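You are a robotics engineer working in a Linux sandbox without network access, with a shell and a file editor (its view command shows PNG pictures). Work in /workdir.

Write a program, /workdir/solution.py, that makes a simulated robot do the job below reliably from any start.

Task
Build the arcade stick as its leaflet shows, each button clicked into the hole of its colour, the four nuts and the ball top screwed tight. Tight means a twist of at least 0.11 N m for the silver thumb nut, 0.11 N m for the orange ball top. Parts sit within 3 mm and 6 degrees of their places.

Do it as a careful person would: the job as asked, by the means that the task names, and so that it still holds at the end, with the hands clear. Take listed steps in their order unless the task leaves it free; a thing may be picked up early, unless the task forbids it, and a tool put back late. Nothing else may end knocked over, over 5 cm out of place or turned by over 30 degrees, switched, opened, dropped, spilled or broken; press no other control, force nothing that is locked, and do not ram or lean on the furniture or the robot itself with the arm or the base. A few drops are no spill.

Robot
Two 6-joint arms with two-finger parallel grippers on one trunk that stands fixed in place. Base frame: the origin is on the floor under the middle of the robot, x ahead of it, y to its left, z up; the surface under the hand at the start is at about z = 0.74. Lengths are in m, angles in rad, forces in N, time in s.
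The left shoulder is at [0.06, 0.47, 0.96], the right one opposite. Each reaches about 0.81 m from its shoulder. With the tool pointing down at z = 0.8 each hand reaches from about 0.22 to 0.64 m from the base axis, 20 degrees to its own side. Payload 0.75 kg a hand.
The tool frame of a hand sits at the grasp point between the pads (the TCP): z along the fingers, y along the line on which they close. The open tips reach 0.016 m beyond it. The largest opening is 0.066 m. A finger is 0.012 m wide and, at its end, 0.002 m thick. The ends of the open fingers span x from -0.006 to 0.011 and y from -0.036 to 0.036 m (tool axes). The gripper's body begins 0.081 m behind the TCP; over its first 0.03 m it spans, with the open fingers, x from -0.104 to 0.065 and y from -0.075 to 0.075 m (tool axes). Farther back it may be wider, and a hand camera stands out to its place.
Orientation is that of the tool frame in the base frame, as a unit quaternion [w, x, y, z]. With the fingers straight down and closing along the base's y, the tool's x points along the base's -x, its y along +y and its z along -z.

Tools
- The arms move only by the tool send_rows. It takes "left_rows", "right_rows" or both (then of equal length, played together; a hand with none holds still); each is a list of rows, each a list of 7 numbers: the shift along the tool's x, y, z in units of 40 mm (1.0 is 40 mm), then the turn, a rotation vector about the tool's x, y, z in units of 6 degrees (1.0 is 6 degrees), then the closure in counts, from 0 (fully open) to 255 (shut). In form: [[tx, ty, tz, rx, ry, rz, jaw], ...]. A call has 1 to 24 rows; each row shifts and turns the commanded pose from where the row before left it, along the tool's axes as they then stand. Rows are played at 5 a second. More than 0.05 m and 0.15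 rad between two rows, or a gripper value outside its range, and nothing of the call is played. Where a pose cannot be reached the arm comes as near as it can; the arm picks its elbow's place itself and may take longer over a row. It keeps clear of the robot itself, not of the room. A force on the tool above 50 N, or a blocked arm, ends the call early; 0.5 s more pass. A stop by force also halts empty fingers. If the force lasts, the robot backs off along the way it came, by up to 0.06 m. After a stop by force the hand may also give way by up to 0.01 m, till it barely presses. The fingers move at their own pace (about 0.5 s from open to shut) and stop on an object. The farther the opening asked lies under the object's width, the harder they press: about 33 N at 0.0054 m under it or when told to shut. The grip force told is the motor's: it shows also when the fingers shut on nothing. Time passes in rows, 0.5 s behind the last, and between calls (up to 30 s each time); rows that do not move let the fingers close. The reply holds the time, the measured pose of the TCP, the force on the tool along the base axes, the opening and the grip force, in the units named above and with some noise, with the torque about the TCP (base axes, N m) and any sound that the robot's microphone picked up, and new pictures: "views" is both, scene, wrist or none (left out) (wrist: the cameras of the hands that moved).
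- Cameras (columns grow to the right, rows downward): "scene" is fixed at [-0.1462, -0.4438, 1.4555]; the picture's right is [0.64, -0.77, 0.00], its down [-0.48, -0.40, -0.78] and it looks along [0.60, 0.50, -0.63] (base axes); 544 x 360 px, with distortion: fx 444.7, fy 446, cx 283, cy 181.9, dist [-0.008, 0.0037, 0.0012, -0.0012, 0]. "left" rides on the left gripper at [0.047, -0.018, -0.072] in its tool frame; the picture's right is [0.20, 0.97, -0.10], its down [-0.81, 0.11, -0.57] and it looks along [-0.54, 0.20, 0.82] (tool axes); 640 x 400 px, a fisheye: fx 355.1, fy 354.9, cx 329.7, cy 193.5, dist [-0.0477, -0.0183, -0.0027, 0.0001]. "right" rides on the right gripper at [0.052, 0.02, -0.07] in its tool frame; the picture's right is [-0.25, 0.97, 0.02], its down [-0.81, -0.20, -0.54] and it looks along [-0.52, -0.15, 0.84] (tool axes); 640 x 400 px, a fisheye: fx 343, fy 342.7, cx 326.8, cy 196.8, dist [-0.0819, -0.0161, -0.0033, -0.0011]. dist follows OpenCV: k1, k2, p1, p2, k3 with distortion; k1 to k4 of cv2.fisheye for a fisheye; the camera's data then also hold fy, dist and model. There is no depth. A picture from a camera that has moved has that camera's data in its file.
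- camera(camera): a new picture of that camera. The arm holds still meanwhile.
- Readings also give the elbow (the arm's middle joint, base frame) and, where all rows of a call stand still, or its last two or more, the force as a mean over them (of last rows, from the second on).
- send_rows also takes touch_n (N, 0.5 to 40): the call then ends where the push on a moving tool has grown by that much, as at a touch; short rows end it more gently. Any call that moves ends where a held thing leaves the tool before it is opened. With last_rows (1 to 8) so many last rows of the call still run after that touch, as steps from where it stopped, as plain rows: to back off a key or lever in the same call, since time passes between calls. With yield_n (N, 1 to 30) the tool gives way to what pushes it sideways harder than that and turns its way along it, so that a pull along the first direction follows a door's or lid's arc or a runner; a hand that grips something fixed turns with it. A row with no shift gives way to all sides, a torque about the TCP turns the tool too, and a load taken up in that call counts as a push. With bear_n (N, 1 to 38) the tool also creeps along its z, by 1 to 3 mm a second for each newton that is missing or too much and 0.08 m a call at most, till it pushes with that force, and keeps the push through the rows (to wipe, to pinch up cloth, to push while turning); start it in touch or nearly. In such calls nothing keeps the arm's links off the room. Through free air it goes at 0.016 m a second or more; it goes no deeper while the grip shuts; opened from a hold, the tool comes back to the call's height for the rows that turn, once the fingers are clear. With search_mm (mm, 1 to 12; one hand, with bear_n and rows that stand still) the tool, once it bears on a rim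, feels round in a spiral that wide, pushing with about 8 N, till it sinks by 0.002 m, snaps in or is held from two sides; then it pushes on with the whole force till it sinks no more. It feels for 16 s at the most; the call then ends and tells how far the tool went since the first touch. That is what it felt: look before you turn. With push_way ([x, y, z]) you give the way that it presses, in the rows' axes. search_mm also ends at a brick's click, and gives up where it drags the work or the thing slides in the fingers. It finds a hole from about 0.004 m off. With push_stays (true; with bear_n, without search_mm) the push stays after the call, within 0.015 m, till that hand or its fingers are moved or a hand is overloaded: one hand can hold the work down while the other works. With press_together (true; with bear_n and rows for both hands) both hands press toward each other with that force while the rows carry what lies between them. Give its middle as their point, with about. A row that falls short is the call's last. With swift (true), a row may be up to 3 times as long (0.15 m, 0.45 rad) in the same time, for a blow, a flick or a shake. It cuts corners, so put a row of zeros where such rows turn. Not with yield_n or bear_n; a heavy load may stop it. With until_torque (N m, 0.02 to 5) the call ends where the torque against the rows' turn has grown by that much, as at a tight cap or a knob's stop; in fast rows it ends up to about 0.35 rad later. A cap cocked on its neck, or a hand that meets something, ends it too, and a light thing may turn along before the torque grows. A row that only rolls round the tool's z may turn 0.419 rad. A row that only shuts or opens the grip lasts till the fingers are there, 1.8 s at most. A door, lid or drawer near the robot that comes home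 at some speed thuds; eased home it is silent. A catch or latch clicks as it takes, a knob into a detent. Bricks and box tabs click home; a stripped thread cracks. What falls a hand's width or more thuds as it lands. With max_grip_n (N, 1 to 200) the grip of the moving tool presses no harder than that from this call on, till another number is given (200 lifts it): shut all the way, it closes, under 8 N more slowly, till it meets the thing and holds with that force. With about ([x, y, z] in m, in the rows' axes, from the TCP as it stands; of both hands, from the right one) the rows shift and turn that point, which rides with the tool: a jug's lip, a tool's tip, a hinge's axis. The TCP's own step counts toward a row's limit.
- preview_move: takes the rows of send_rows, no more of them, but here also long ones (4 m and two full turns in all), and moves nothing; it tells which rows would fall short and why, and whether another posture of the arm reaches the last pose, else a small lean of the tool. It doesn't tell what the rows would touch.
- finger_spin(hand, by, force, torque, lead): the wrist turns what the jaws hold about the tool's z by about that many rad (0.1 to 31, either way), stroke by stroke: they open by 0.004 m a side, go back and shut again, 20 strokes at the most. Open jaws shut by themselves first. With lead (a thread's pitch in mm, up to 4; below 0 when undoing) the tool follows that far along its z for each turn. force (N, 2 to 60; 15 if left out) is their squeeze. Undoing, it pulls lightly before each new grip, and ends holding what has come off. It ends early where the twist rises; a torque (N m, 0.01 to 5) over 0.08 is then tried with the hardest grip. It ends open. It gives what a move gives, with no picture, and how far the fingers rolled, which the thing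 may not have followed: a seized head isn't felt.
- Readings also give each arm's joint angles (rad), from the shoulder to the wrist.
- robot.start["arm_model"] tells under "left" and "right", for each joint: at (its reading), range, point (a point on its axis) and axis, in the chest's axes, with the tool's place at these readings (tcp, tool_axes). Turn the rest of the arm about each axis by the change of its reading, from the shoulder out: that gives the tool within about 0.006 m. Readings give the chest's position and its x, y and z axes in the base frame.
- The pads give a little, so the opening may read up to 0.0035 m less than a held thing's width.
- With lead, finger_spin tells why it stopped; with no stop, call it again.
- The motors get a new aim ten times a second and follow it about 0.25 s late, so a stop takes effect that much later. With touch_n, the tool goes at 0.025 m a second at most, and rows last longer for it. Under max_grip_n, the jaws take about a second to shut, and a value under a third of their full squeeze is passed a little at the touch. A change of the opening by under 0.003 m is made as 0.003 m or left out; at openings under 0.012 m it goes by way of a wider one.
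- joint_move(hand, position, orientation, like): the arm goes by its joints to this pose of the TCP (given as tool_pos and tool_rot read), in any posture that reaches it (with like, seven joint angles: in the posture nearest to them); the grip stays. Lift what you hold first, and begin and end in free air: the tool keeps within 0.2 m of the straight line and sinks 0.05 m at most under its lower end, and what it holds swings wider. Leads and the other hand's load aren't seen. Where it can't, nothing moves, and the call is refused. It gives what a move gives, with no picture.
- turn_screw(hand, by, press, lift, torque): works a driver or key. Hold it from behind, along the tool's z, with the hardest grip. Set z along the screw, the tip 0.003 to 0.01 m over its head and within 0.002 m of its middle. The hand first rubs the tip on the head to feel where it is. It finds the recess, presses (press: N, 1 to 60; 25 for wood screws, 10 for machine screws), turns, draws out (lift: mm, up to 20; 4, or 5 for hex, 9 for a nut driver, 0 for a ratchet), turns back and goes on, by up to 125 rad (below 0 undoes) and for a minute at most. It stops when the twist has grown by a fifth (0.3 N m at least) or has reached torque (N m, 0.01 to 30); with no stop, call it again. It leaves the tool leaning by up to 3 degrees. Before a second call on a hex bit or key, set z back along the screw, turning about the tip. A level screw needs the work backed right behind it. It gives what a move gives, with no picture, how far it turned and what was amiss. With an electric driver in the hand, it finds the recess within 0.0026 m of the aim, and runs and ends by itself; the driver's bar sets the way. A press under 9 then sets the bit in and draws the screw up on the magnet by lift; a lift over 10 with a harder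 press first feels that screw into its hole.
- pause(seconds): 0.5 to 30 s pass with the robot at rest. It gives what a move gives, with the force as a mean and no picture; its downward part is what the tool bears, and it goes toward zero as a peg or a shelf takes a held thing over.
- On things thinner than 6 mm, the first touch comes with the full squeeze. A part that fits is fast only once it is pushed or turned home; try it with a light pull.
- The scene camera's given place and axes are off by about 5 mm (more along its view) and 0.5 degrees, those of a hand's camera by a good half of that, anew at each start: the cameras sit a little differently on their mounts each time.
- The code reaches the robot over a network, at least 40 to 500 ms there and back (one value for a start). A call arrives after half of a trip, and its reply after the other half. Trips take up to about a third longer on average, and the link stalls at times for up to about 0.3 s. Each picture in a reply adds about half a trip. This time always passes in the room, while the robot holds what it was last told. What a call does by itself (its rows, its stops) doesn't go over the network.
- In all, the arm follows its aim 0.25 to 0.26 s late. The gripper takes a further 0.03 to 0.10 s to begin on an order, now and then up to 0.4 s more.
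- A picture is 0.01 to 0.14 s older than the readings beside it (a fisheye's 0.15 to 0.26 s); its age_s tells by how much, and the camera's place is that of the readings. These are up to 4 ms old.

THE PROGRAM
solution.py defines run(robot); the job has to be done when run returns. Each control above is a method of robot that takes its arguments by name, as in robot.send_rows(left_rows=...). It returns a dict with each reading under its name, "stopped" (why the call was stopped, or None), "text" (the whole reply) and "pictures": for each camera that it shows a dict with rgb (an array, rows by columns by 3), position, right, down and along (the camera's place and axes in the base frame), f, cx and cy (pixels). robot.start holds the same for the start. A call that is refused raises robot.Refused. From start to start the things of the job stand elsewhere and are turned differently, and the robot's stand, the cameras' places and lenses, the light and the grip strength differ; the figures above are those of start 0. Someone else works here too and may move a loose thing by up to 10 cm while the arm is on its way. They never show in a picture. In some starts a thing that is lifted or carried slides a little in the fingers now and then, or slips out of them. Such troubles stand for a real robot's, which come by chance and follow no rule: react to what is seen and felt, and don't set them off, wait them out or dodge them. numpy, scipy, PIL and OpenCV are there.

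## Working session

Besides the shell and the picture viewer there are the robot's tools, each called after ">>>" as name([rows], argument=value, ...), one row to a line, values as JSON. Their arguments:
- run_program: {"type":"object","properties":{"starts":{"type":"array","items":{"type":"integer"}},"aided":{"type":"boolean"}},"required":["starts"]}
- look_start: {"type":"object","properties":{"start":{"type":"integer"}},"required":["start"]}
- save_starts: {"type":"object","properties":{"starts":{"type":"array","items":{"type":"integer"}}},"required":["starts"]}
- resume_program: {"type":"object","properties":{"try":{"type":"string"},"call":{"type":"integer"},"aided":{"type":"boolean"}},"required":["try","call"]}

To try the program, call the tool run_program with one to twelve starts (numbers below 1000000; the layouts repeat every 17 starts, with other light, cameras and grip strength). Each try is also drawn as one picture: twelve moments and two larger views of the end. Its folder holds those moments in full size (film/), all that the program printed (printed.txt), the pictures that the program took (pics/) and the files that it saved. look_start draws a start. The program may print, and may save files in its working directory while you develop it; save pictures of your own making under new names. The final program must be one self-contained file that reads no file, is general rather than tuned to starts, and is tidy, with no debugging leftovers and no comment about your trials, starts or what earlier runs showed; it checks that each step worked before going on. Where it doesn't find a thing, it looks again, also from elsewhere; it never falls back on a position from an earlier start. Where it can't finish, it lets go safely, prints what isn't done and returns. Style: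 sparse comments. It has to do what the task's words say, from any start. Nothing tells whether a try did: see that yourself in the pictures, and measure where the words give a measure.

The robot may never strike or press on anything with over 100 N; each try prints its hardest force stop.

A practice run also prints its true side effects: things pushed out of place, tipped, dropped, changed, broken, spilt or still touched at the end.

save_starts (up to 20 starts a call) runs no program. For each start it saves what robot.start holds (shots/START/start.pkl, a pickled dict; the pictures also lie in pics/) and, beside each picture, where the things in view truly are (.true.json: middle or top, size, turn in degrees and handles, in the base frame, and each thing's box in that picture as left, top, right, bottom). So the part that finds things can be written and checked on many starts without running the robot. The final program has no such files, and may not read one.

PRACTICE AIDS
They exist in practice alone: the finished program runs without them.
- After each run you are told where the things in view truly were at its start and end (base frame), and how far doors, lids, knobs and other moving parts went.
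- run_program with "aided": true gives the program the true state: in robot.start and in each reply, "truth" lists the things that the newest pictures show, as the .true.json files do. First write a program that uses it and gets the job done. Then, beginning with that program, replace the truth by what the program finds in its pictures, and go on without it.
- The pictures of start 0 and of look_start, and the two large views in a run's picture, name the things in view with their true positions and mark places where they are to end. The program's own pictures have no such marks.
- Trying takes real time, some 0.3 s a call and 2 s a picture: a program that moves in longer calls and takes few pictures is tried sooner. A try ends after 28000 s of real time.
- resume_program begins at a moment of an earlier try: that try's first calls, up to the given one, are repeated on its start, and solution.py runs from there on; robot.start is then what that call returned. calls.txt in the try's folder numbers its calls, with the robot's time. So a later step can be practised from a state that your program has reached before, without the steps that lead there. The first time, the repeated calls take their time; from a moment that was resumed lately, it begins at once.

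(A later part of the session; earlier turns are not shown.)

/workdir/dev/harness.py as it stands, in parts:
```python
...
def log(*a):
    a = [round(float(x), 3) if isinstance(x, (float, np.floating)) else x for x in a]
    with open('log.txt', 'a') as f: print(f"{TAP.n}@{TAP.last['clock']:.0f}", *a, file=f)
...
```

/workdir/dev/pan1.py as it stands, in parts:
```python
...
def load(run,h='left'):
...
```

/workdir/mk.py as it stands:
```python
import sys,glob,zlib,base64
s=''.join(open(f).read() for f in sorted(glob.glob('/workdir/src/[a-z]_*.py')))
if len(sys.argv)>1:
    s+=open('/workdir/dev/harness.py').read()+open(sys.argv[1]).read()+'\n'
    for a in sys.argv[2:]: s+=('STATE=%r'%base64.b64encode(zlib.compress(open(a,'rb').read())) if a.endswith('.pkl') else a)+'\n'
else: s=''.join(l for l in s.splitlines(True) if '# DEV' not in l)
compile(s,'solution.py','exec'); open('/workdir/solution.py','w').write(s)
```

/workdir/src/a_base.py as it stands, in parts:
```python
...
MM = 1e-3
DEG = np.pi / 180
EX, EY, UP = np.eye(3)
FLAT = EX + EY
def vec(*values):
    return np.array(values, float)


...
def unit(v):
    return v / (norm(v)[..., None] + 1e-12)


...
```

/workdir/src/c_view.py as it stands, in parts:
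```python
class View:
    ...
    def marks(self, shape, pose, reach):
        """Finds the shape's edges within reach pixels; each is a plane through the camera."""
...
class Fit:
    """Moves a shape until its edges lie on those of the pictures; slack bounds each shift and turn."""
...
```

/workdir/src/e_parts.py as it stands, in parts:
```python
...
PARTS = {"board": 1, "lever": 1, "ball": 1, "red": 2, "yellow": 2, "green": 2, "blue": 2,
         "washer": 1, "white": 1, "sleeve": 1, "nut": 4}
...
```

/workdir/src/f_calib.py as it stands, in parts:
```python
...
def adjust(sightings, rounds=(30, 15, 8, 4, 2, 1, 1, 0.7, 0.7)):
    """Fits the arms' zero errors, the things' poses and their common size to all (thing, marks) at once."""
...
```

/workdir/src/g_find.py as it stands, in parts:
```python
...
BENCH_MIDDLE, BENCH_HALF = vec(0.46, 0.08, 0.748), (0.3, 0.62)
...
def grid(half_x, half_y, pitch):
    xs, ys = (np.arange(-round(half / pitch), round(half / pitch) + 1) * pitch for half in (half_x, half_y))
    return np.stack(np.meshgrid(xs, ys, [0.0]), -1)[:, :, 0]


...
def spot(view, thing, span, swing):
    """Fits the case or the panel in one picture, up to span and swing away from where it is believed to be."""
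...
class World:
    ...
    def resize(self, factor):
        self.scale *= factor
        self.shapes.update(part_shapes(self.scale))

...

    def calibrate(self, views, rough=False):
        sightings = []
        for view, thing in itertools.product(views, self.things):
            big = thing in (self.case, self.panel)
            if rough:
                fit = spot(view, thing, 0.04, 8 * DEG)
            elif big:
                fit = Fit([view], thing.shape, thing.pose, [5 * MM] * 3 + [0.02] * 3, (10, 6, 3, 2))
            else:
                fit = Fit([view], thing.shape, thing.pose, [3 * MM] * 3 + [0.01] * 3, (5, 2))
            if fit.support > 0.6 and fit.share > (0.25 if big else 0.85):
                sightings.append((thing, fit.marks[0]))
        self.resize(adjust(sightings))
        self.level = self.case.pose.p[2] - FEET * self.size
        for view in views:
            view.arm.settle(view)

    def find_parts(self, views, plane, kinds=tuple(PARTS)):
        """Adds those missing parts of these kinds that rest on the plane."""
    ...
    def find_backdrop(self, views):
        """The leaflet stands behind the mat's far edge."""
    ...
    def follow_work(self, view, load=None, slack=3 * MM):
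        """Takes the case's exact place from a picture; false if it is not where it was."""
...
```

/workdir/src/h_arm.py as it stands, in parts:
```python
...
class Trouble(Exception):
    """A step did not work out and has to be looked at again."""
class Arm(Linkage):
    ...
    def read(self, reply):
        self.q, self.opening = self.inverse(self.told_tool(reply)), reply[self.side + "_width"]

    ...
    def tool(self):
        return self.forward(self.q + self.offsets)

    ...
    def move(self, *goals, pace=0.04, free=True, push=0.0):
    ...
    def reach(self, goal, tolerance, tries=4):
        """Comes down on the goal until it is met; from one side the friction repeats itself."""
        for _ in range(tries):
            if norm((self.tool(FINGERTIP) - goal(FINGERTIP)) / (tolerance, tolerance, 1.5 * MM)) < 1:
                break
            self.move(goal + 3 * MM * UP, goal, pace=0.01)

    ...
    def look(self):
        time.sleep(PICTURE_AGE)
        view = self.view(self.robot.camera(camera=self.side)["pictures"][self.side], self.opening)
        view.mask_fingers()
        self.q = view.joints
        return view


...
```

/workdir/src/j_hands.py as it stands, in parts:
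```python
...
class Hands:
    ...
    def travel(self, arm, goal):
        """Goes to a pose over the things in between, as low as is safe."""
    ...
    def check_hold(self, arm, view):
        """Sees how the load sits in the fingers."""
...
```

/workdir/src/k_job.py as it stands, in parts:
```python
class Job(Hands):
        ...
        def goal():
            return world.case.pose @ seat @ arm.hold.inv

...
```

```bash
cd /workdir && cat src/h_arm.py src/i_plan.py src/j_hands.py src/k_job.py
```

```text
WIDEST, PICTURE_AGE = 0.066, 0.35
SAG = vec(0, -18, -8, 0, 0, 0) * 1e-3
FRICTION = vec(5.5, 13, 8, 2.5, 3, 6) * 1e-3
STIFFNESS = vec(43, 265, 227, 10.4, 37, 10.4)


class Trouble(Exception):
    """A step did not work out and has to be looked at again."""


class Arm(Linkage):
    """Moves one arm by true poses, aiming beyond them by what its soft joints are learnt to lag."""

    def __init__(self, robot, side):
        super().__init__(robot.start, side)
        self.robot, self.jaw, self.load, self.hold = robot, WIDEST, None, None
        self.read(robot.start)
        self.lag = np.c_[SAG, FRICTION]
        self.lag_doubt = np.tile(np.diag([4e-3, 1e-3]) ** 2, (6, 1, 1))
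        self.aim, self.in_step = self.q + SAG, False

    def read(self, reply):
        self.q, self.opening = self.inverse(self.told_tool(reply)), reply[self.side + "_width"]

    @property
    def tool(self):
        return self.forward(self.q + self.offsets)

    def call(self, control, **arguments):
        reply = getattr(self.robot, control)(**arguments)
        self.read(reply)
        return reply

    def send(self, rows, **options):
        closure = int(np.clip(round(255 * (1 - self.jaw / WIDEST)), 0, 255))
        return self.call("send_rows", **{self.side + "_rows": [[*map(float, row), closure] for row in rows]}, **options)

    def lose_step(self):
        self.aim, self.in_step = self.q + self.lag[:, 0], False
        self.lag_doubt[:, 0, 0] += 0.01 ** 2

    def jump(self, goal):
        """Goes there by the joints, after which the robot's own aim is known again."""
        aim = self.inverse(goal) - self.offsets + SAG
        pose = self.forward(aim)
        self.call("joint_move", hand=self.side, position=pose.p.tolist(),
                  orientation=np.roll(Rotation.from_matrix(pose.R).as_quat(), 1).tolist(),
                  like=np.insert(aim * self.signs, 2, 0).tolist())
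        self.aim, self.in_step, self.lag[:, 0] = aim, True, SAG

    def course(self, start, goal, pace):
        """Joint angles along a straight line; the roll about the tool is the last joint's own."""
        ends = [self.inverse(pose) - self.offsets for pose in (start, goal)]
        swing = max(norm(turn_of(goal.R @ start.R.T)), abs(ends[1][5] - ends[0][5]))
        count = int(max(norm(goal.p - start.p), 0.3 * swing) / pace) + 1
        course = []
        for share in np.arange(1, count + 1) / count:
            axis = unit(start.axis + share * (goal.axis - start.axis))
            q = self.inverse(Pose(start.p + share * (goal.p - start.p), turn_onto(start.axis, axis) @ start.R))
            course.append(np.r_[(q - self.offsets)[:5], ends[0][5] + share * (ends[1][5] - ends[0][5])])
        return course

    def rows_to(self, aim):
        aim = np.clip(aim, JOINT_LOW - 0.1, JOINT_HIGH + 0.04)
        step = self.forward(self.aim).inv @ self.forward(aim)
        count = int(max(norm(step.p) / 0.048, norm(turn_of(step.R)) / 0.145)) + 1
        poses = [self.forward(q) for q in np.linspace(self.aim, aim, count + 1)]
        self.aim = aim
        steps = [a.inv @ b for a, b in zip(poses, poses[1:])]
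        return [np.r_[step.p / 0.04, turn_of(step.R) / (6 * DEG)] for step in steps]

    def give(self, q, force):
        """How far the joints yield when the fingertips push with this force."""
        tool, frames = self.frames(q + self.offsets)
        return (np.cross(tool(FINGERTIP) - frames[:, 0], force) * frames[:, 1]).sum(1) / STIFFNESS

    def move(self, *goals, pace=0.04, free=True, push=0.0):
        course = [q for a, b in zip((self.tool,) + goals, goals) for q in self.course(a, b, pace)]
        before, turning, way, aims = self.q, self.q, np.zeros(6), []
        for q in course:
            moved = abs(q - turning) > 6e-4
            way, turning = np.where(moved, np.sign(q - turning), way), np.where(moved, q, turning)
            aims.append(q + self.lag[:, 0] + way * self.lag[:, 1])
        aims.insert(-1, aims[-1] - 0.5 * way * self.lag[:, 1])
        aims += [aims[-1] + self.give(course[-1], -UP * force) for force in np.linspace(0, push, int(push / 4 + 1.9))[1:]]
        rows = [row for aim in aims for row in self.rows_to(aim)]
        for start in range(0, len(rows), 24):
            reply = self.send(rows[start:start + 24])
            if reply["stopped"] or "short" in reply["text"]:
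                self.lose_step()
                raise Trouble(f"the {self.side} arm stopped: {reply['stopped'] or 'out of reach'}")
        if free:
            self.learn_lag(course[-1] - self.q, way, abs(course[-1] - before)[:5].max())
        return reply

    def reach(self, goal, tolerance, tries=4):
        """Comes down on the goal until it is met; from one side the friction repeats itself."""
        for _ in range(tries):
            if norm((self.tool(FINGERTIP) - goal(FINGERTIP)) / (tolerance, tolerance, 1.5 * MM)) < 1:
                break
            self.move(goal + 3 * MM * UP, goal, pace=0.01)

    def learn_lag(self, shortfall, way, travel):
        self.lag_doubt[:, 0, 0] += (8e-4 + 0.02 * min(travel, 0.3)) ** 2
        self.lag_doubt[:, 1, 1] += 1.5e-4 ** 2
        effect = np.c_[np.ones(6), way]
        spread = np.einsum("jab,jb->ja", self.lag_doubt, effect)
        gain = spread / ((spread * effect).sum(1) + (2e-3 + 0.02 * min(travel, 0.1)) ** 2)[:, None] * abs(way)[:, None]
        self.lag += gain * np.clip(shortfall, -0.03, 0.03)[:, None]
        self.lag[:, 1] = np.clip(self.lag[:, 1], 0.4 * FRICTION, 2 * FRICTION)
        self.lag_doubt -= gain[:, :, None] * spread[:, None, :]

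    def grip(self, opening, **options):
        self.jaw = opening
        return self.send([np.zeros(6)], **options)

    def look(self):
        time.sleep(PICTURE_AGE)
        view = self.view(self.robot.camera(camera=self.side)["pictures"][self.side], self.opening)
        view.mask_fingers()
        self.q = view.joints
        return view


def hand_pose(point, yaw, lean=0.0):
    """Fingers down, the camera looking along yaw, the tips leaning that way by lean."""
    return Pose(point, turn(UP * yaw) @ turn(EY * (np.pi - lean)))


LEANS = np.array([0, 8, 16, 24, 32, 40, 48, 56, 64, -12, -24, -36, -48, -60]) * DEG
SYMMETRY = {"board": 2, "lever": 4, "panel": 1}
SCREWED = ("nut", "ball")
RELAY_COST = 2.5
CASE_PIECES = ([box((a[0], 0.97 * b[0]), (a[1], 0.97 * b[1]), (RIM,)) for a, b in sides((-125, 125), (-80, 80), 0)]
               + [ring(3, STUD_TOP, stud, 6) for stud in STUDS] + [box((-125, 125), (-80, 80), (FLOOR,))])


class Grip:
    """A way to hold a part: where the pads meet it (mm), how wide it is there and how the hand stands to it."""

    def __init__(self, size, point, width, yaw, lean, pad=(3, 11), spare=7, cost=0.0):
        self.point, self.width, self.lean, self.cost = vec(*point) * size, width * size, lean, cost
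        self.opening = min(self.width + 2 * spare * MM, WIDEST)
        self.pad = vec(pad[0], 0, pad[1]) * MM
        self.tool = hand_pose(self.point, yaw, lean) @ Pose(-self.pad)


def hole_grips(size, pairs, leans):
    """Grips on the panel with each finger in a hole."""
    grips = []
    for pair, lean, half_turn in itertools.product(pairs, leans, (0, np.pi)):
        a, b = (vec(*HOLES[index][1], PLATE / 2) for index in pair)
        grips.append(Grip(size, (a + b) / 2, norm(a - b) - 28.5, heading(a - b) + np.pi / 2 + half_turn, lean, (3, 10)))
    return grips


def grips_of(kind, size, standing):
    if kind == "panel":
        return hole_grips(size, ((0, 3), (1, 2)), LEANS)
    if kind == "board":
        return ([Grip(size, (0, 0, 8), 30, yaw, lean, (3, 13.5)) for yaw in (0, np.pi) for lean in LEANS]
                + [Grip(size, (0, y, 8), 44, np.pi / 2, lean, (3, 13.5), 5, 0.7) for y in (-11.5, 11.5) for lean in LEANS])
    if kind == "lever":
        return [Grip(size, (0, 0, 60), 9, yaw * DEG, lean, (2, 8), 10) for yaw in range(0, 90, 18) for lean in LEANS]
    height, width, pad = {"nut": (9.5, 18.6, (2, 11)), "ball": (17, 34.2, (2, 9)), "sleeve": (24, 13, (3, 10)),
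                          "washer": (1, 36, (3, 13)), "white": (21.2, 27, (3, 12))}.get(kind, (21.2, 33, (3, 12)))
    grips = [Grip(size, (0, 0, height), width, 0, lean, pad) for lean in LEANS]
    if kind in SCREWED:
        grips[0] = Grip(size, (0, 0, height), width, 0, 0, (0, pad[1]))
    return grips


@functools.lru_cache(64)
def hand_points(opening):
    """Points on the hand in the tool frame, each with the radius that it stands for."""
    solids = finger_solids(opening)
    shares = vec(0, 0.1, 0.2, 0.35, 0.5, 0.75, 1)[:, None, None]
    tips = np.vstack([np.vstack(solid[:4] + shares * (solid[4:] - solid[:4])) for solid in solids[:2]])
    rail, camera = box((-13, 13), np.linspace(-64, 64, 7), (-86,)), box((34, 52), (-16, 0, 16), (-81,))
    wrist = box((-24, 22), (-18, 18), (-115, -140, -165, -190, -210))
    body = np.vstack([rail, camera, wrist, box((-50, -72, -94), (-11, 11), (-114,))]) * MM
    fingers = np.vstack([tips, *solids[2:]])
    return np.vstack([fingers, body]), np.r_[np.zeros(len(fingers)), np.full(len(body), 18 * MM)]


class Room:
    """The things as upright prisms, for keeping the hand and its load clear of them."""

    def __init__(self, world, handled=None):
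        self.world, prisms = world, []
        for thing in world.things:
            solids = [] if thing is handled else thing.solids
            if thing is world.case:
                solids = [thing.pose(solid * world.size) for solid in CASE_PIECES]
            normals = turn(UP * thing.squared.yaw)[:2] @ ring(1, 0, count=12).T
            prisms += [(normals, (solid[:, :2] @ normals).max(0), solid[:, 2].max()) for solid in solids]
        self.normals, self.offsets, self.tops = (np.array(column) for column in zip(*prisms))

    def gaps(self, points, radii):
        near = ((points[0, :2] @ self.normals - self.offsets).max(1) < 0.25) & (self.tops > points[:, 2].min() - 0.03)
        beside = (self.normals[near].transpose(2, 0, 1) @ points[:, :2].T - self.offsets[near].T[..., None]).max(0)
        gaps = np.maximum(beside - radii, points[:, 2] - radii - self.tops[near, None]).min(0, initial=1)
        behind = self.world.backdrop.inv(points)
        return np.min([gaps, 0.2 * behind[:, 2] - behind[:, 0] - radii + 0.01,
                       np.where(radii > 0, behind[:, 2] - radii, 1)], axis=0)

    def crowding(self, tool, opening):
        points, radii = hand_points(opening)
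        gap = self.gaps(tool(points), radii).min()
        return np.inf if gap < 0 else 4 * np.exp(-gap / (3 * MM))

    def clear(self, arm, poses, margin):
        points, radii = hand_points(arm.jaw if arm.load is None else arm.opening)
        if arm.load is not None:
            corners = np.vstack(arm.load.shape.solids)
            spans = [np.linspace(low, high, 2 + int((high - low) / 0.02)) for low, high in zip(corners.min(0), corners.max(0))]
            load = arm.hold(box(*spans))
            points, radii = np.vstack([points, load]), np.r_[radii, np.zeros(len(load))]
        return all(self.gaps(pose(points), radii).min() > margin for pose in poses)


def strain(arm, tools):
    """How awkward poses are for an arm; infinite where they are out of reach."""
    spare = LONGEST - np.maximum(arm.stretch(tools), arm.stretch(tools + 0.04 * UP))
    margins = arm.margins(tools)
    cost = ((np.pi - tools.tilt) ** 2 * 3 + np.exp(-spare.clip(0) / 0.012) + np.exp(-margins[..., 3:] / 0.3).sum(-1)
            + 0.1 * (np.pi - margins[..., 5]))
    return np.where((spare > 3 * MM) & (margins.min(-1) > 0.06), cost, np.inf)


def ways(room, arms, kind, pose, grips):
    """For each arm and grip that can hold the part at this pose: the cost, and the pose turned to suit."""
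    count = SYMMETRY.get(kind, 24 if pose.tilt < 0.5 else 2)
    turns = pose.R @ np.array([turn(UP * 2 * np.pi * k / count) for k in range(count)])
    found = {}
    for arm, grip in itertools.product(arms, grips):
        costs = strain(arm, Pose(pose.p + turns @ grip.tool.p, turns @ grip.tool.R)) + grip.cost
        best = (np.inf, None)
        for k in np.argsort(costs):
            if costs[k] + 0.1 < best[0]:
                turned = Pose(pose.p, turns[k])
                best = min(best, (costs[k] + room.crowding(turned @ grip.tool, grip.opening), turned), key=first)
        if best[1] is not None:
            found[arm, grip] = best
    return found


class Leg:
    """One arm takes a part from its start to an end with one grip."""

    def __init__(self, starts, ends):
        self.cost = np.inf
        for key, (cost, start) in starts.items():
            if key in ends and cost + ends[key][0] < self.cost:
                (self.arm, self.grip), self.start, self.end, self.cost = key, start, ends[key][1], cost + ends[key][0]


def cheapest(found, count):
    return [grip for _, grip in sorted(found, key=lambda key: found[key][0])[:count]]


def plan_leg(world, arms, thing, goal):
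    """The leg to the goal or, where that is hard, to a bare spot from which it is easy."""
    room, kind = Room(world, thing), thing.kind
    grips = grips_of(kind, world.size, thing.pose.tilt < 0.5)
    starts = ways(room, arms, kind, thing.squared, grips)
    ends = ways(room, arms, kind, goal, grips[:1] if kind in SCREWED else grips)
    best = Leg(starts, ends)
    best.final, least = True, best.cost
    if not starts or not ends or least < min(map(first, starts.values())) + min(map(first, ends.values())) + RELAY_COST:
        return best
    grips = list(dict.fromkeys(cheapest(starts, 12) + cheapest(ends, 6)))
    takers = [min(found, key=lambda key: found[key][0])[0] for found in (starts, ends)]
    for place in world.bare_spots(thing, takers)[:6]:
        for yaw in range(0, 180, 45) if kind == "board" else (0,):
            stop = ways(room, arms, kind, flat_pose(place, yaw * DEG), grips)
            leg = Leg(starts, stop)
            total = leg.cost + Leg(stop, ends).cost + RELAY_COST
            if total < least:
                best, least, leg.final = leg, total, False
    return best


# Where each hand looks from: x, y, z, then yaw, lean and roll in degrees. The first is also where it waits.
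LOOKOUTS = {
    "left": ((.28, .4, .99, 0, -10, 0), (.44, .38, .98, 0, 0, 0), (.53, .22, .97, -10, 10, 0), (.43, .1, .96, -10, 0, 0),
             (.27, .12, .98, 0, -10, 0), (.45, .2, .95, 70, 0, 0), (.33, .3, .88, -20, 25, 0),
             (.35, .33, .96, -85, 5, 0), (.52, .2, .93, -80, 10, 15), (.5, .48, .94, -90, 0, 0)),
    "right": ((.28, -.32, .98, 0, -10, 0), (.44, -.33, .98, 0, 0, 0), (.53, -.2, .97, 0, 10, 0),
              (.42, -.06, .96, 10, 0, 0), (.27, -.05, .98, 0, -10, 0), (.4, -.12, .95, -70, 0, 0),
              (.33, -.22, .88, 25, 25, 0), (.33, -.27, .96, 85, 5, 0), (.52, -.06, .93, 80, 15, -15),
              (.53, -.3, .94, 90, 0, 0))}


def lookout(x, y, z, yaw, lean, roll):
    pose = hand_pose((x, y, z), yaw * DEG, lean * DEG)
    return pose @ Pose(R=turn(-EX * roll * DEG))


class Hands:
    """Looking, fetching and carrying with two arms, one at a time."""

    def __init__(self, robot):
        self.arms = [Arm(robot, side) for side in ("left", "right")]
        self.world, self.busy = World(), None

    def rest(self, arm):
        return hand_pose(arm.shoulder + vec(0.28, 0, 0.01), 0)

    def survey(self):
        world, views = self.world, []
        self.arms[0].jump(self.rest(self.arms[0]))
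        for arm in self.arms[::-1]:
            poses, own = [lookout(*spot) for spot in LOOKOUTS[arm.side]], []
            arm.jump(poses[0])
            for pose in poses:
                arm.move(pose, pose)
                own.append(arm.look())
            arm.move(self.rest(arm))
            arm.find_mount(own)
            for view in own:
                arm.settle(view)
                view.mask_fingers()
            balance(arm, own)
            views += own
        if not (world.find_big(views, world.case, 0.22) and world.find_big(views, world.panel, 0.25)):
            raise Trouble("the case or the panel was not found")
        world.things = [world.case, world.panel]
        world.calibrate(views, rough=True)
        world.calibrate(views)
        world.find_backdrop(views)
        for kinds in (list(PARTS)[:7], list(PARTS)):
            world.find_parts(views, grid(*BENCH_HALF, 2 * MM) + vec(*BENCH_MIDDLE[:2], world.level), kinds)
            world.calibrate(views)
        for view in views:
            world.note_ground(view)
        log('survey', len(world.things), world.scale, [arm.offsets / DEG for arm in self.arms])  # DEV

    def travel(self, arm, goal):
        """Goes to a pose over the things in between, as low as is safe."""
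        if self.busy not in (None, arm):
            self.travel(self.busy, self.rest(self.busy))
        self.busy, room = arm, Room(self.world, arm.load)
        for rise in np.arange(0, 0.16, 0.015):
            height = max(arm.tool.p[2], goal.p[2]) + rise
            over = [arm.drawn_in(pose + UP * (height - pose.p[2])) for pose in (arm.tool, goal)]
            if room.clear(arm, [arm.forward(q + arm.offsets) for q in arm.course(*over, 0.012)], 12 * MM):
                break
        if not arm.in_step:
            arm.move(over[0])
            arm.jump(over[0])
        arm.move(*over, over[1], arm.drawn_in(goal))

    def pick(self, arm, thing, grip):
        arm.jaw = grip.opening
        self.travel(arm, thing.pose @ grip.tool @ Pose(-0.04 * UP) + 0.01 * UP)
        if not self.world.refind(arm.look(), thing):
            raise Trouble(f"the {thing.kind} is not where it was")
        goal = thing.squared @ grip.tool
        arm.move(goal + 0.025 * UP, goal + 7 * MM * UP, pace=0.015)
        arm.reach(goal, (0.6 if thing.kind in SCREWED else 1.8) * MM)
        arm.grip(0)
        log('gripped', thing.kind, arm.opening / MM, grip.width / MM, goal.inv(arm.tool.p) / MM)  # DEV
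        if abs(arm.opening - grip.width) > 6 * MM:
            arm.grip(grip.opening)
            raise Trouble(f"the fingers missed the {thing.kind}")
        hold = arm.tool.inv @ thing.pose
        arm.load, arm.hold, arm.grasp = thing, hold + -EY * hold(grip.point)[1], grip
        arm.move(goal + 0.035 * UP, pace=0.015)
        self.check_hold(arm, arm.look())

    def check_hold(self, arm, view):
        """Sees how the load sits in the fingers."""
        thing = arm.load
        if arm.opening < arm.grasp.width - 6 * MM:
            raise Trouble(f"the {thing.kind} slipped out of the fingers")
        thing.pose = view.tool @ arm.hold
        frame = Pose(thing.pose(arm.grasp.point), turn(UP * heading(view.tool.R[:, 1])))
        fit = Fit([view], thing.shape, thing.pose, [0.5 * MM, 2 * MM, 2 * MM, 0.08, 0.03, 0.05], (12, 7, 4, 2), frame)
        note('hold', view, thing, fit)  # DEV
        if fit.support > 0.5:
            thing.pose, arm.hold = fit.pose, view.tool.inv @ fit.pose

    def let_go(self, arm):
        thing, arm.load = arm.load, None
        thing.pose = arm.tool @ arm.hold
        arm.grip(arm.opening + 8 * MM)
        arm.move(arm.drawn_in(arm.tool + 0.03 * UP), pace=0.015)

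    def put_down(self, arm, pose):
        thing, goal = arm.load, pose @ arm.hold.inv
        self.travel(arm, goal + 0.02 * UP)
        arm.move(goal + 4 * MM * UP, pace=0.01)
        arm.move(goal, pace=0.004, free=False, push=1)
        self.let_go(arm)
        thing.pose = flat_pose(thing.pose.p * FLAT + pose.p * UP, thing.pose.yaw)

    def fetch(self, thing, seat):
        """Gets the part into a hand that can bring it to its seat; gives that arm and the seat turned to suit."""
        for _ in range(4):
            leg = plan_leg(self.world, self.arms, thing, self.world.case.pose @ seat)
            if not np.isfinite(leg.cost):
                raise Trouble(f"no way to bring the {thing.kind} to its place")
            log('LEG', thing.kind, leg.arm.side, round(leg.grip.lean / DEG), leg.final, leg.start.p / MM, leg.end.p / MM)  # DEV
            thing.pose = leg.start
            self.pick(leg.arm, thing, leg.grip)
            if leg.final:
                return leg.arm, self.world.case.pose.inv @ leg.end
            self.put_down(leg.arm, leg.end)
        raise Trouble(f"the {thing.kind} did not get within reach")


class Job(Hands):
    def lower(self, arm, seat, entry, rest=0.0):
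        """Lines the load up over its seat by sight and lowers it past the height at which it meets its guide."""
        world = self.world
        entry, rest = entry * world.size * UP, rest * world.size * UP

        def goal():
            return world.case.pose @ seat @ arm.hold.inv

        self.travel(arm, goal() + entry + (0.045 if arm.load is world.panel else 0.02) * UP)
        for attempt in range(7):
            view = arm.look()
            self.check_hold(arm, view)
            if not world.follow_work(view, arm.load):
                raise Trouble("the case is not where it was")
            arm.reach(goal() + entry + 3.5 * MM * UP, (0.6 if attempt else 2) * MM)
            if attempt:
                log(' hover', (arm.tool.p - goal().p) / MM)  # DEV
                arm.move(goal() + rest, pace=0.005, free=False)
                log(' down', (arm.tool.p - goal().p) / MM)  # DEV
                if (arm.tool.p - goal().p - rest)[2] < 3 * MM:
                    return
                arm.move(goal() + entry + 4 * MM * UP, pace=0.01)
        raise Trouble(f"the {arm.load.kind} did not go in")

    def inspect(self, arm, thing, seat):
        world = self.world
        arm.jaw = WIDEST
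        pose = Pose(world.case.pose(seat.p), arm.tool.R) @ Pose(-0.085 * UP) + 0.02 * UP
        self.travel(arm, pose)
        view = arm.look()
        world.follow_work(view, thing)
        fit = Fit([view.without(world.hidden_by(thing))], thing.shape, thing.pose, [3 * MM] * 3 + [0.05] * 3, (12, 7, 4, 2))
        note('inspect', view, thing, fit)  # DEV
        thing.pose, thing.seat = fit.pose, world.case.pose.inv @ fit.pose
        log('SEAT', thing.kind, (thing.seat.p - seat.p) / MM, turn_of(thing.seat.R @ seat.R.T) / DEG)  # DEV
```

```bash
cd /workdir && cat dev/harness.py dev/x3.py dev/x4.py dev/lib.py dev/sv.py dev/plan0.py dev/n.py dev/c.py dev/top.py dev/plot.py; ls runs /tmp/*.pkl
```

```text
import pickle, time, sys
np.set_printoptions(precision=2, suppress=True, linewidth=200)
class Tap:
    def __init__(s, robot):
        s.robot, s.start, s.Refused, s.n = robot, robot.start, robot.Refused, 0
        s.f = open('calls.pkl', 'wb'); s.dump('start', {}, robot.start); s.last = robot.start
    def dump(s, name, kw, r):
        r = dict(r); r['pictures'] = {k: dict(p, rgb=cv2.imencode('.png', np.asarray(p['rgb']), [16, 1])[1]) for k, p in (r.get('pictures') or {}).items()}
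        pickle.dump((name, kw, r), s.f); s.f.flush()
    def __getattr__(s, name):
        if name.startswith('__'): raise AttributeError(name)
        def f(**kw):
            s.n += 1
            try: r = getattr(s.robot, name)(**kw)
            except s.Refused as e: s.dump(name, kw, {'refused': str(e)}); raise
            s.dump(name, kw, r)
            if 'clock' in r: s.last = r
            if name != 'camera' and extra(r) not in ('', 'Done.'): log('      >>', name, extra(r)[:400])
            return r
        return f
    def __reduce__(s): return (dict, ())
def extra(r):
    return ' | '.join(l for l in r['text'].split('\n') if not l.startswith(('clock', 'left_', 'right_', 'chest', 'left joints', 'right joints')))
TAP = None; NOTE = [0]; T0 = time.time()
def log(*a):
    a = [round(float(x), 3) if isinstance(x, (float, np.floating)) else x for x in a]
    with open('log.txt', 'a') as f: print(f"{TAP.n}@{TAP.last['clock']:.0f}", *a, file=f)
def note(tag, view, thing, fit, *more):
    NOTE[0] += 1; s = 2
    im = cv2.resize(view.rgb.clip(0, 255).astype(np.uint8), None, fx=s, fy=s, interpolation=cv2.INTER_CUBIC)
    cs, _ = cv2.findContours(cv2.resize(view.free, None, fx=s, fy=s, interpolation=0), cv2.RETR_LIST, cv2.CHAIN_APPROX_SIMPLE); cv2.drawContours(im, cs, -1, (120, 120, 255), 1)
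    for u in (view.project(fit.pose(thing.shape.edges(fit.pose.inv(view.pose.p))[0])) + .5) * s - .5: cv2.circle(im, tuple((u * 16).astype(int).tolist()), 28, (255, 0, 255), -1, cv2.LINE_AA, 4)
    cv2.putText(im, f'{NOTE[0]} {tag} {thing.kind} {fit.support:.2f}', (10, 40), 0, 1.2, (255, 255, 0), 2)
    cv2.imwrite(f'n{NOTE[0]:03d}.jpg', im[..., ::-1], [1, 80])
    log(f'   #{NOTE[0]}', tag, thing.kind, f'{fit.support:.2f}/{fit.share:.2f}', (fit.pose(thing.shape.middle) - thing.middle) / MM, (turn_of(fit.pose.R @ thing.pose.R.T) / DEG).round(1), *more)
def begin(robot, state=None):
    global TAP
    TAP = Tap(robot)
    if state is None: return Job(TAP)
    import base64, zlib
    TAP.n, NOTE[0], job = Unp(io.BytesIO(zlib.decompress(base64.b64decode(state)))).load()
    for a in job.arms: a.robot = TAP
    return job
import io
class Pk(pickle.Pickler):
    def persistent_id(s, o): return o.__name__ if isinstance(o, type) and o.__module__ == Pose.__module__ else None
class Unp(pickle.Unpickler):
    def persistent_load(s, n): return globals()[n]
def checkpoint(job):
    with open(f'state{TAP.n}.pkl', 'wb') as f: Pk(f).dump((TAP.n, NOTE[0], job))
    log('CHECKPOINT', round(time.time() - T0))
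STATE = None
def run(robot):
    job=begin(robot,STATE); W=job.world
    if STATE is None: job.survey(); checkpoint(job)
    for kind,p,entry in (('board',(*PINS,PIN_BED),7.5),('lever',(*SEAT,FLOOR),10),('panel',(0,0,RIM),13.5)):
        t=W.of_kind(kind)[0]
        if t.seat is not None: continue
        arm,seat=job.fetch(t,Pose(vec(*p)*W.size)); job.lower(arm,seat,entry); job.let_go(arm)
        if kind=='panel': t.seat=seat
        else: job.inspect(arm,t,seat)
        checkpoint(job)
def run(robot):
    job=begin(robot,STATE); W=job.world; a=job.arms[0]; rng=np.random.default_rng(0); n=0
    while n<45:
        p=W.panel.pose(vec(rng.uniform(-60,60),rng.uniform(-20,40),0)*MM)
        g=hand_pose(p,rng.uniform(-3,3),rng.uniform(-.7,.7))@Pose(-rng.uniform(.07,.17)*UP)
        if not np.isfinite(strain(a,g)) or not Room(W).clear(a,[g],.02): continue
        n+=1; a.jump(g+.02*UP); a.look()
import glob,pickle,os,sys,time
DEBUG=True
_d=os.path.dirname(os.path.abspath(__file__))
for _f in sorted(glob.glob(_d+'/../src/[a-y]_*.py')): exec(compile(open(_f).read(),_f,'exec'))
from mont import mont
np.set_printoptions(precision=2,suppress=True,linewidth=200)
def q2R(q): return Rotation.from_quat([q[1],q[2],q[3],q[0]]).as_matrix()
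def told(p): return Pose(p['position'],Rotation.from_matrix(np.array([p['right'],p['down'],p['along']]).T).as_matrix())
def draw(v,items,s=2,crop=None):
    im=cv2.resize(v.rgb.clip(0,255).astype(np.uint8),None,fx=s,fy=s,interpolation=cv2.INTER_CUBIC)
    cs,_=cv2.findContours(cv2.resize(v.free,None,fx=s,fy=s,interpolation=0),cv2.RETR_LIST,cv2.CHAIN_APPROX_SIMPLE); cv2.drawContours(im,cs,-1,(120,120,255),1)
    for sh,pose in items:
        X=sh if isinstance(sh,np.ndarray) else sh.edges(pose.inv(v.pose.p))[0]
        for u in (v.project(pose(X))+.5)*s-.5: cv2.circle(im,tuple((u*16).astype(int).tolist()),16,(255,0,255),-1,cv2.LINE_AA,4)
    if crop is not None:
        c=(v.project(crop[0])*s).astype(int); h=int(crop[1]*s); im=cv2.getRectSubPix(im,(2*h,2*h),(float(c[0]),float(c[1])))
    return im
def survey(run,tags=None):
    S,L=pickle.load(open(glob.glob(f'/workdir/runs/{run}/log.pkl')[0],'rb')); V=[]; A={}
    for h in('right','left'):
        a=A[h]=Linkage(S,h); vs=[]
        for l in L:
            if l['h']==h and l['r']['pictures'] and l['r'][h+'_width']>.06: v=a.view(l['r']['pictures'][h],l['r'][h+'_width']); v.tag=l['tag']; vs.append(v)
        a.find_mount(vs)
        for v in vs: a.settle(v); v.mask_fingers()
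        V+=vs
    return S,A,V
os.system('rm -f /workdir/v/[ab].png')
def calls(run):
    f=open(glob.glob(f'/workdir/runs/{run}*/calls.pkl')[0],'rb'); L=[]
    while True:
        try: L.append(pickle.load(f))
        except Exception: return L
def pic(p): return dict(p,rgb=cv2.imdecode(p['rgb'],1))
def note(tag,view,thing,fit,*more): print(tag,thing.kind,f'{fit.support:.2f}/{fit.share:.2f}',(fit.pose(thing.shape.middle)-thing.middle)/MM,(turn_of(fit.pose.R@thing.pose.R.T)/DEG).round(1),*more)
log=print
class Unp(pickle.Unpickler):
    def persistent_load(s,n): return globals()[n]
def state(run,n): return Unp(open(glob.glob(f'/workdir/runs/{run}*/state{n}.pkl')[0],'rb')).load()[2]
from lib import *
KIND=dict(encoder='board',lever='lever',control='panel',shaft='sleeve',dust='washer',silver='nut',red='red',yellow='yellow',green='green',blue='blue',small='white',orange='ball')
class Replay:
    def __init__(s,run):
        s.C=calls(run); s.start=dict(s.C[0][2]); s.i=0
    def __getattr__(s,name):
        if name.startswith('__'): raise AttributeError
        def f(**kw):
            s.i+=1; r=dict(s.C[s.i][2]); r['pictures']={k:pic(p) for k,p in r['pictures'].items()}; return r
        return f
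def replay(run):
    time.sleep=lambda t:0; R=Replay(run); job=Job(R); V=[]; old=World.note_ground
    World.note_ground=lambda s,v:(V.append(v),old(s,v)); job.survey(); World.note_ground=old
    return R.start,job,V
def errs(S,W):
    e=[]
    for t in S['truth']:
        c=min(W.of_kind(KIND[t['name'].split()[0]]),key=lambda h:norm(h.middle-t['centre'])); e.append((c.middle-t['centre'])/MM)
    return np.array(e)
if __name__=='__main__':
  for run in sys.argv[1:]:
    S,job,V=replay(run.replace('_','_start')); W=job.world
    for v in V:
        P=v.arm.forward(v.joints+v.arm.offsets); print(v.arm.side[0],v.joints.round(1),((v.tool.p-P.p)/MM).round(1),turn_of(v.tool.R@P.R.T)/DEG)
    e=errs(S,W); print(e.mean(0)); print((e-e.mean(0)).T.round(1)); print(((np.array([t.pose.p[2] for t in W.things])-W.level)/W.size).round(1))
from lib import *
for n in sys.argv[1:]:
    S,A,V,W=pickle.load(open(f'/tmp/b{n}.pkl','rb')); arms=list(A.values()); t0=time.time(); out=[]
    top=RIM+PLATE
    steps=[('board',(*PINS,PIN_BED)),('lever',(*SEAT,FLOOR)),('panel',(0,0,RIM))]+[('nut',(*s,top)) for s in STUDS]+[(c,(*p,top-20.3+5)) for c,p in HOLES]+[('sleeve',(*SEAT,FLOOR+COLLAR_TOP+5)),('washer',(*SEAT,top+25)),('ball',(*SEAT,FLOOR+SHOULDER))]
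    for k,p in steps:
        seat=Pose(vec(*p)*W.size); goal=W.case.pose@seat; t=[t for t in W.of_kind(k) if t.seat is None][0]; s=k[:3]+':'
        for i in range(3):
            l=plan_leg(W,arms,t,goal)
            if not np.isfinite(l.cost): s+='XX'; break
            s+=f'{l.arm.side[0]}{l.grip.lean/DEG:.0f}({l.cost:.0f})'; t.pose=l.end
            if l.final: break
        t.pose=goal; t.seat=seat; out.append(s)
    print(int(n)%17,' '.join(out),round(time.time()-t0),flush=True)
import sys,glob,cv2,numpy as np
ims=[]
for a in sys.argv[1:]:
    if '_' in a: d=glob.glob('/workdir/runs/'+a.replace('_','_start')+'*')[0]; continue
    ims.append(cv2.imread(f'{d}/n{int(a):03d}.jpg'))
n=1 if len(ims)==1 else 2 if len(ims)<=4 else 3; f={1:.8,2:.5,3:.4}[n]
ims=[cv2.resize(i,None,fx=f,fy=f,interpolation=3) for i in ims]
while len(ims)%n: ims.append(ims[0]*0)
cv2.imwrite('/workdir/v/a.png',np.vstack([np.hstack(ims[i:i+n]) for i in range(0,len(ims),n)]))
from lib import *
C=calls(sys.argv[1].replace('_','_start')); side=sys.argv[2]; off=int(sys.argv[5]) if len(sys.argv)>5 else 0
for i in range(int(sys.argv[3]),int(sys.argv[4])+1):
    n,kw,r=C[i-off]
    if side+'_tool_pos' in r: print(i,n[:6],len(kw.get(side+'_rows',[])),vec(*r[side+'_tool_pos'])/MM,np.delete(r[side+'_joint angles'],2)*1e3,r[side+'_force'],r[side+'_width'])
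from lib import *
ims=[]
for n in sys.argv[1:]:
    S,A,V,W=pickle.load(open(f'/tmp/b{n}.pkl','rb'))
    for v in V: v.rgb=v.rgb.astype(np.float32)
    pl=grid(.33,.6,1.25*MM)+vec(.47,.08,W.level+.005)
    im=mosaic(V,pl).clip(0,255).astype(np.uint8).copy()
    def px(p): return tuple(((p[:2]-pl[0,0,:2])/(1.25*MM)).round().astype(int).tolist())
    for s in(.47,-.47): cv2.circle(im,px(vec(.06,s,0)),int(.585/1.25/MM),(255,255,0),1)
    for t in W.things: cv2.circle(im,px(t.middle),2,(255,0,255),-1)
    for s in STUDS: cv2.circle(im,px(W.case.pose(vec(*s,0)*W.size)),3,(255,0,0),-1)
    ims.append(np.ascontiguousarray(im.transpose(1,0,2)[::-1,::-1]))
from PIL import Image
Image.fromarray(np.vstack([np.hstack(ims[i:i+2]) for i in range(0,len(ims),2)])).save('/workdir/v/a.png')
import numpy as np,cv2
def plot(series,w=520,h=300,title=''):
    im=np.full((h,w,3),255,np.uint8); cols=[(200,0,0),(0,140,0),(0,0,220),(200,120,0),(150,0,150),(0,150,150)]
    S=[(np.arange(len(s)),np.array(s,float)) if not isinstance(s,tuple) else tuple(np.array(x,float) for x in s) for s in series]
    x0,x1=min(s[0].min() for s in S),max(s[0].max() for s in S); y0,y1=min(s[1].min() for s in S),max(s[1].max() for s in S)
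    for i,(x,y) in enumerate(S):
        P=np.c_[40+(x-x0)/(x1-x0+1e-12)*(w-50),h-20-(y-y0)/(y1-y0+1e-12)*(h-40)].astype(np.int32)
        cv2.polylines(im,[P],False,cols[i%6],1,cv2.LINE_AA)
        for p in P: cv2.circle(im,tuple(p.tolist()),2,cols[i%6],-1)
    for t,p in((f'{y1:.1f}',(0,24)),(f'{y0:.1f}',(0,h-20)),(f'{x0:.1f}',(35,h-4)),(f'{x1:.1f}',(w-45,h-4)),(title,(w//2-40,12))): cv2.putText(im,t,p,0,.4,(0,0,0),1,cv2.LINE_AA)
    return im
def save(ims,n=3,f='a'):
    ims=list(ims)
    while len(ims)%n: ims.append(ims[0]*0)
    cv2.imwrite(f'/workdir/v/{f}.png',np.vstack([np.hstack(ims[i:i+n]) for i in range(0,len(ims),n)])[...,::-1])
/tmp/R.pkl
/tmp/b102.pkl
/tmp/b103.pkl
/tmp/b104.pkl
/tmp/b105.pkl
/tmp/b106.pkl
/tmp/b107.pkl
/tmp/b108.pkl
/tmp/b109.pkl
/tmp/b110.pkl
/tmp/b111.pkl
/tmp/b112.pkl
/tmp/b113.pkl
/tmp/b114.pkl
/tmp/b115.pkl
/tmp/b117.pkl
/tmp/b118.pkl

runs:
002_start0
003_start0
004_start0
005_start0
006_start0
008_start102
008_start103
008_start104
008_start105
009_start106
009_start107
009_start108
009_start109
009_start110
009_start111
009_start112
009_start113
009_start114
009_start115
009_start117
009_start118
010_start0
011_start0
012_start0
012_start103
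013_start104
013_start114
014_start104
015_start104
016_start104
016_start114
017_start114
```

View /workdir/start0/pics/000_scene.png

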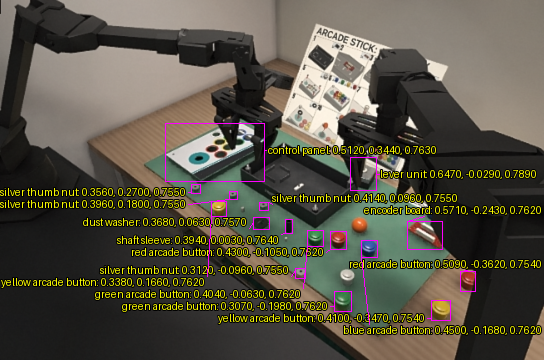

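```bash
cd /workdir && python3 - <<'E'
import re
p='src/g_find.py'; s=open(p).read()
old=s[s.index("    def calibrate(self"):s.index("        self.resize(adjust(sightings))")]
new='''    def calibrate(self, views, rough=False):
        sightings = []
        for view, thing in itertools.product(views, (self.case, self.panel)):
            fit = (spot(view, thing, 0.04, 8 * DEG) if rough
                   else Fit([view], thing.shape, thing.pose, [5 * MM] * 3 + [0.02] * 3, (10, 6, 3, 2)))
            if fit.support > 0.6 and fit.share > 0.25:
                sightings.append((thing, fit.marks[0]))
'''
s=s.replace(old,new); open(p,'w').write(s)
p='src/j_hands.py'; s=open(p).read()
s=s.replace('''        world.calibrate(views, rough=True)
        world.calibrate(views)
        world.find_backdrop(views)
        for kinds in (list(PARTS)[:7], list(PARTS)):
            world.find_parts(views, grid(*BENCH_HALF, 2 * MM) + vec(*BENCH_MIDDLE[:2], world.level), kinds)
            world.calibrate(views)
''','''        for rough in (True, False, False):
            world.calibrate(views, rough)
        world.find_backdrop(views)
        world.find_parts(views, grid(*BENCH_HALF, 2 * MM) + vec(*BENCH_MIDDLE[:2], world.level))
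''')
open(p,'w').write(s)
p='src/k_job.py'; s=open(p).read()
old=s[s.index("        self.travel(arm, goal() + entry + (0.045"):s.index("        raise Trouble(f\"the {arm.load.kind} did not go in\")")]
new='''        aside = 0.06 * unit(goal().R[:, 0] * FLAT) * (arm.load.kind in ("board", "lever"))
        for _ in range(3):
            self.travel(arm, goal() + entry + aside + 0.045 * UP)
            view = arm.look()
            self.check_hold(arm, view)
            if not world.follow_work(view, arm.load):
                raise Trouble("the case is not where it was")
            arm.move(goal() + entry + 0.04 * UP, goal() + entry + 0.012 * UP, pace=0.02)
            for _ in range(3):
                arm.reach(goal() + entry + 4 * MM * UP, 0.6 * MM)
                log(' hover', (arm.tool.p - goal().p) / MM)  # DEV
                arm.move(goal() + rest, pace=0.005, free=False)
                log(' down', (arm.tool.p - goal().p) / MM)  # DEV
                if (arm.tool.p - goal().p - rest)[2] < 3 * MM:
                    return
                arm.move(goal() + entry + 7 * MM * UP, pace=0.01)
'''
s=s.replace(old,new); open(p,'w').write(s)
E
sed -i 's/PIN_BED),7.5)/PIN_BED),10)/' dev/x3.py && python3 mk.py dev/x3.py
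```

```text
(no output)
```

>>> run_program(starts=[104,114])

```text
start 104: the program crashed; ended at 181 s after 117 calls; force stops 0; side effects: as encoder is still touched; picture: runs/018_start104/film.png
truly, at the start (base frame, m): encoder board middle [0.546, -0.125, 0.752], turned -89.0 degrees; lever unit middle [0.617, -0.15, 0.779], turned -62.0 degrees; control panel middle [0.429, 0.424, 0.754], turned 2.0 degrees; shaft sleeve middle [0.469, 0.032, 0.754], turned -132.0 degrees; dust washer middle [0.316, 0.148, 0.748], turned -118.0 degrees; silver thumb nut middle [0.268, 0.354, 0.746], turned 44.0 degrees; silver thumb nut middle [0.323, 0.197, 0.746], turned -133.0 degrees; silver thumb nut middle [0.358, 0.236, 0.746], turned -114.0 degrees; silver thumb nut middle [0.35, 0.178, 0.746], turned 84.0 degrees; red arcade button middle [0.52, -0.204, 0.745], turned -169.0 degrees; red arcade button middle [0.4, 0.009, 0.753], turned -163.0 degrees; yellow arcade button middle [0.339, 0.068, 0.753], turned -70.0 degrees; yellow arcade button middle [0.368, -0.055, 0.753], turned -29.0 degrees; green arcade button middle [0.312, 0.022, 0.753], turned -5.0 degrees; green arcade button middle [0.456, -0.143, 0.753], turned 80.0 degrees; blue arcade button middle [0.41, -0.275, 0.745], turned 142.0 degrees
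truly, at the end (base frame, m): encoder board middle [0.467, 0.139, 0.766], turned -88.0 degrees; lever unit middle [0.617, -0.15, 0.779], turned -62.0 degrees; control panel middle [0.429, 0.424, 0.754], turned 2.0 degrees; shaft sleeve middle [0.469, 0.032, 0.754], turned -132.0 degrees; dust washer middle [0.316, 0.148, 0.748], turned -118.0 degrees; silver thumb nut middle [0.323, 0.197, 0.746], turned -133.0 degrees; silver thumb nut middle [0.358, 0.236, 0.746], turned -114.0 degrees; silver thumb nut middle [0.35, 0.178, 0.746], turned 84.0 degrees; red arcade button middle [0.52, -0.204, 0.745], turned -169.0 degrees; red arcade button middle [0.4, 0.009, 0.753], turned -163.0 degrees; yellow arcade button middle [0.339, 0.068, 0.753], turned -70.0 degrees; yellow arcade button middle [0.368, -0.055, 0.753], turned -29.0 degrees; green arcade button middle [0.312, 0.022, 0.753], turned -5.0 degrees; green arcade button middle [0.456, -0.143, 0.753], turned 80.0 degrees; blue arcade button middle [0.41, -0.275, 0.745], turned 142.0 degrees; blue arcade button middle [0.437, -0.033, 0.753], turned -101.0 degrees
Traceback (most recent call last):
  File "solution.py", line 1457, in run
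    arm,seat=job.fetch(t,Pose(vec(*p)*W.size)); job.lower(arm,seat,entry); job.let_go(arm)
                                                ~~~~~~~~~^^^^^^^^^^^^^^^^
  File "solution.py", line 1384, in lower
    raise Trouble(f"the {arm.load.kind} did not go in")
<run_path>.Trouble: the board did not go in

start 114: the program crashed; ended at 214 s after 125 calls; force stops 0; side effects: as encoder is still touched; picture: runs/018_start114/film.png
truly, at the start (base frame, m): encoder board middle [0.546, -0.156, 0.751], turned 141.0 degrees; lever unit middle [0.618, 0.128, 0.778], turned 22.0 degrees; control panel middle [0.475, 0.399, 0.753], turned -1.0 degrees; shaft sleeve middle [0.326, 0.293, 0.753], turned -112.0 degrees; dust washer middle [0.342, 0.127, 0.747], turned 68.0 degrees; silver thumb nut middle [0.305, 0.205, 0.745], turned 75.0 degrees; silver thumb nut middle [0.306, 0.287, 0.745], turned 176.0 degrees; silver thumb nut middle [0.389, 0.292, 0.745], turned 10.0 degrees; silver thumb nut middle [0.372, 0.191, 0.745], turned 100.0 degrees; red arcade button middle [0.35, 0.018, 0.752], turned 96.0 degrees; red arcade button middle [0.287, -0.045, 0.752], turned -160.0 degrees; yellow arcade button middle [0.381, -0.058, 0.752], turned -25.0 degrees; yellow arcade button middle [0.409, -0.007, 0.752], turned 107.0 degrees; green arcade button middle [0.454, -0.084, 0.752], turned -5.0 degrees; green arcade button middle [0.296, 0.043, 0.752], turned 129.0 degrees; blue arcade button middle [0.364, -0.194, 0.752], turned -173.0 degrees
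truly, at the end (base frame, m): encoder board middle [0.486, 0.103, 0.768], turned -94.0 degrees; lever unit middle [0.618, 0.128, 0.778], turned 22.0 degrees; control panel middle [0.475, 0.399, 0.753], turned -1.0 degrees; shaft sleeve middle [0.326, 0.293, 0.753], turned -112.0 degrees; dust washer middle [0.342, 0.127, 0.747], turned 68.0 degrees; silver thumb nut middle [0.305, 0.205, 0.745], turned 75.0 degrees; silver thumb nut middle [0.306, 0.287, 0.745], turned 176.0 degrees; silver thumb nut middle [0.389, 0.292, 0.745], turned 10.0 degrees; silver thumb nut middle [0.372, 0.191, 0.745], turned 100.0 degrees; red arcade button middle [0.35, 0.018, 0.752], turned 96.0 degrees; red arcade button middle [0.287, -0.045, 0.752], turned -160.0 degrees; yellow arcade button middle [0.381, -0.058, 0.752], turned -25.0 degrees; yellow arcade button middle [0.409, -0.007, 0.752], turned 107.0 degrees; green arcade button middle [0.454, -0.084, 0.752], turned -5.0 degrees; green arcade button middle [0.296, 0.043, 0.752], turned 129.0 degrees; blue arcade button middle [0.364, -0.194, 0.752], turned -173.0 degrees
Traceback (most recent call last):
  File "solution.py", line 1457, in run
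    arm,seat=job.fetch(t,Pose(vec(*p)*W.size)); job.lower(arm,seat,entry); job.let_go(arm)
                                                ~~~~~~~~~^^^^^^^^^^^^^^^^
  File "solution.py", line 1384, in lower
    raise Trouble(f"the {arm.load.kind} did not go in")
<run_path>.Trouble: the board did not go in
```

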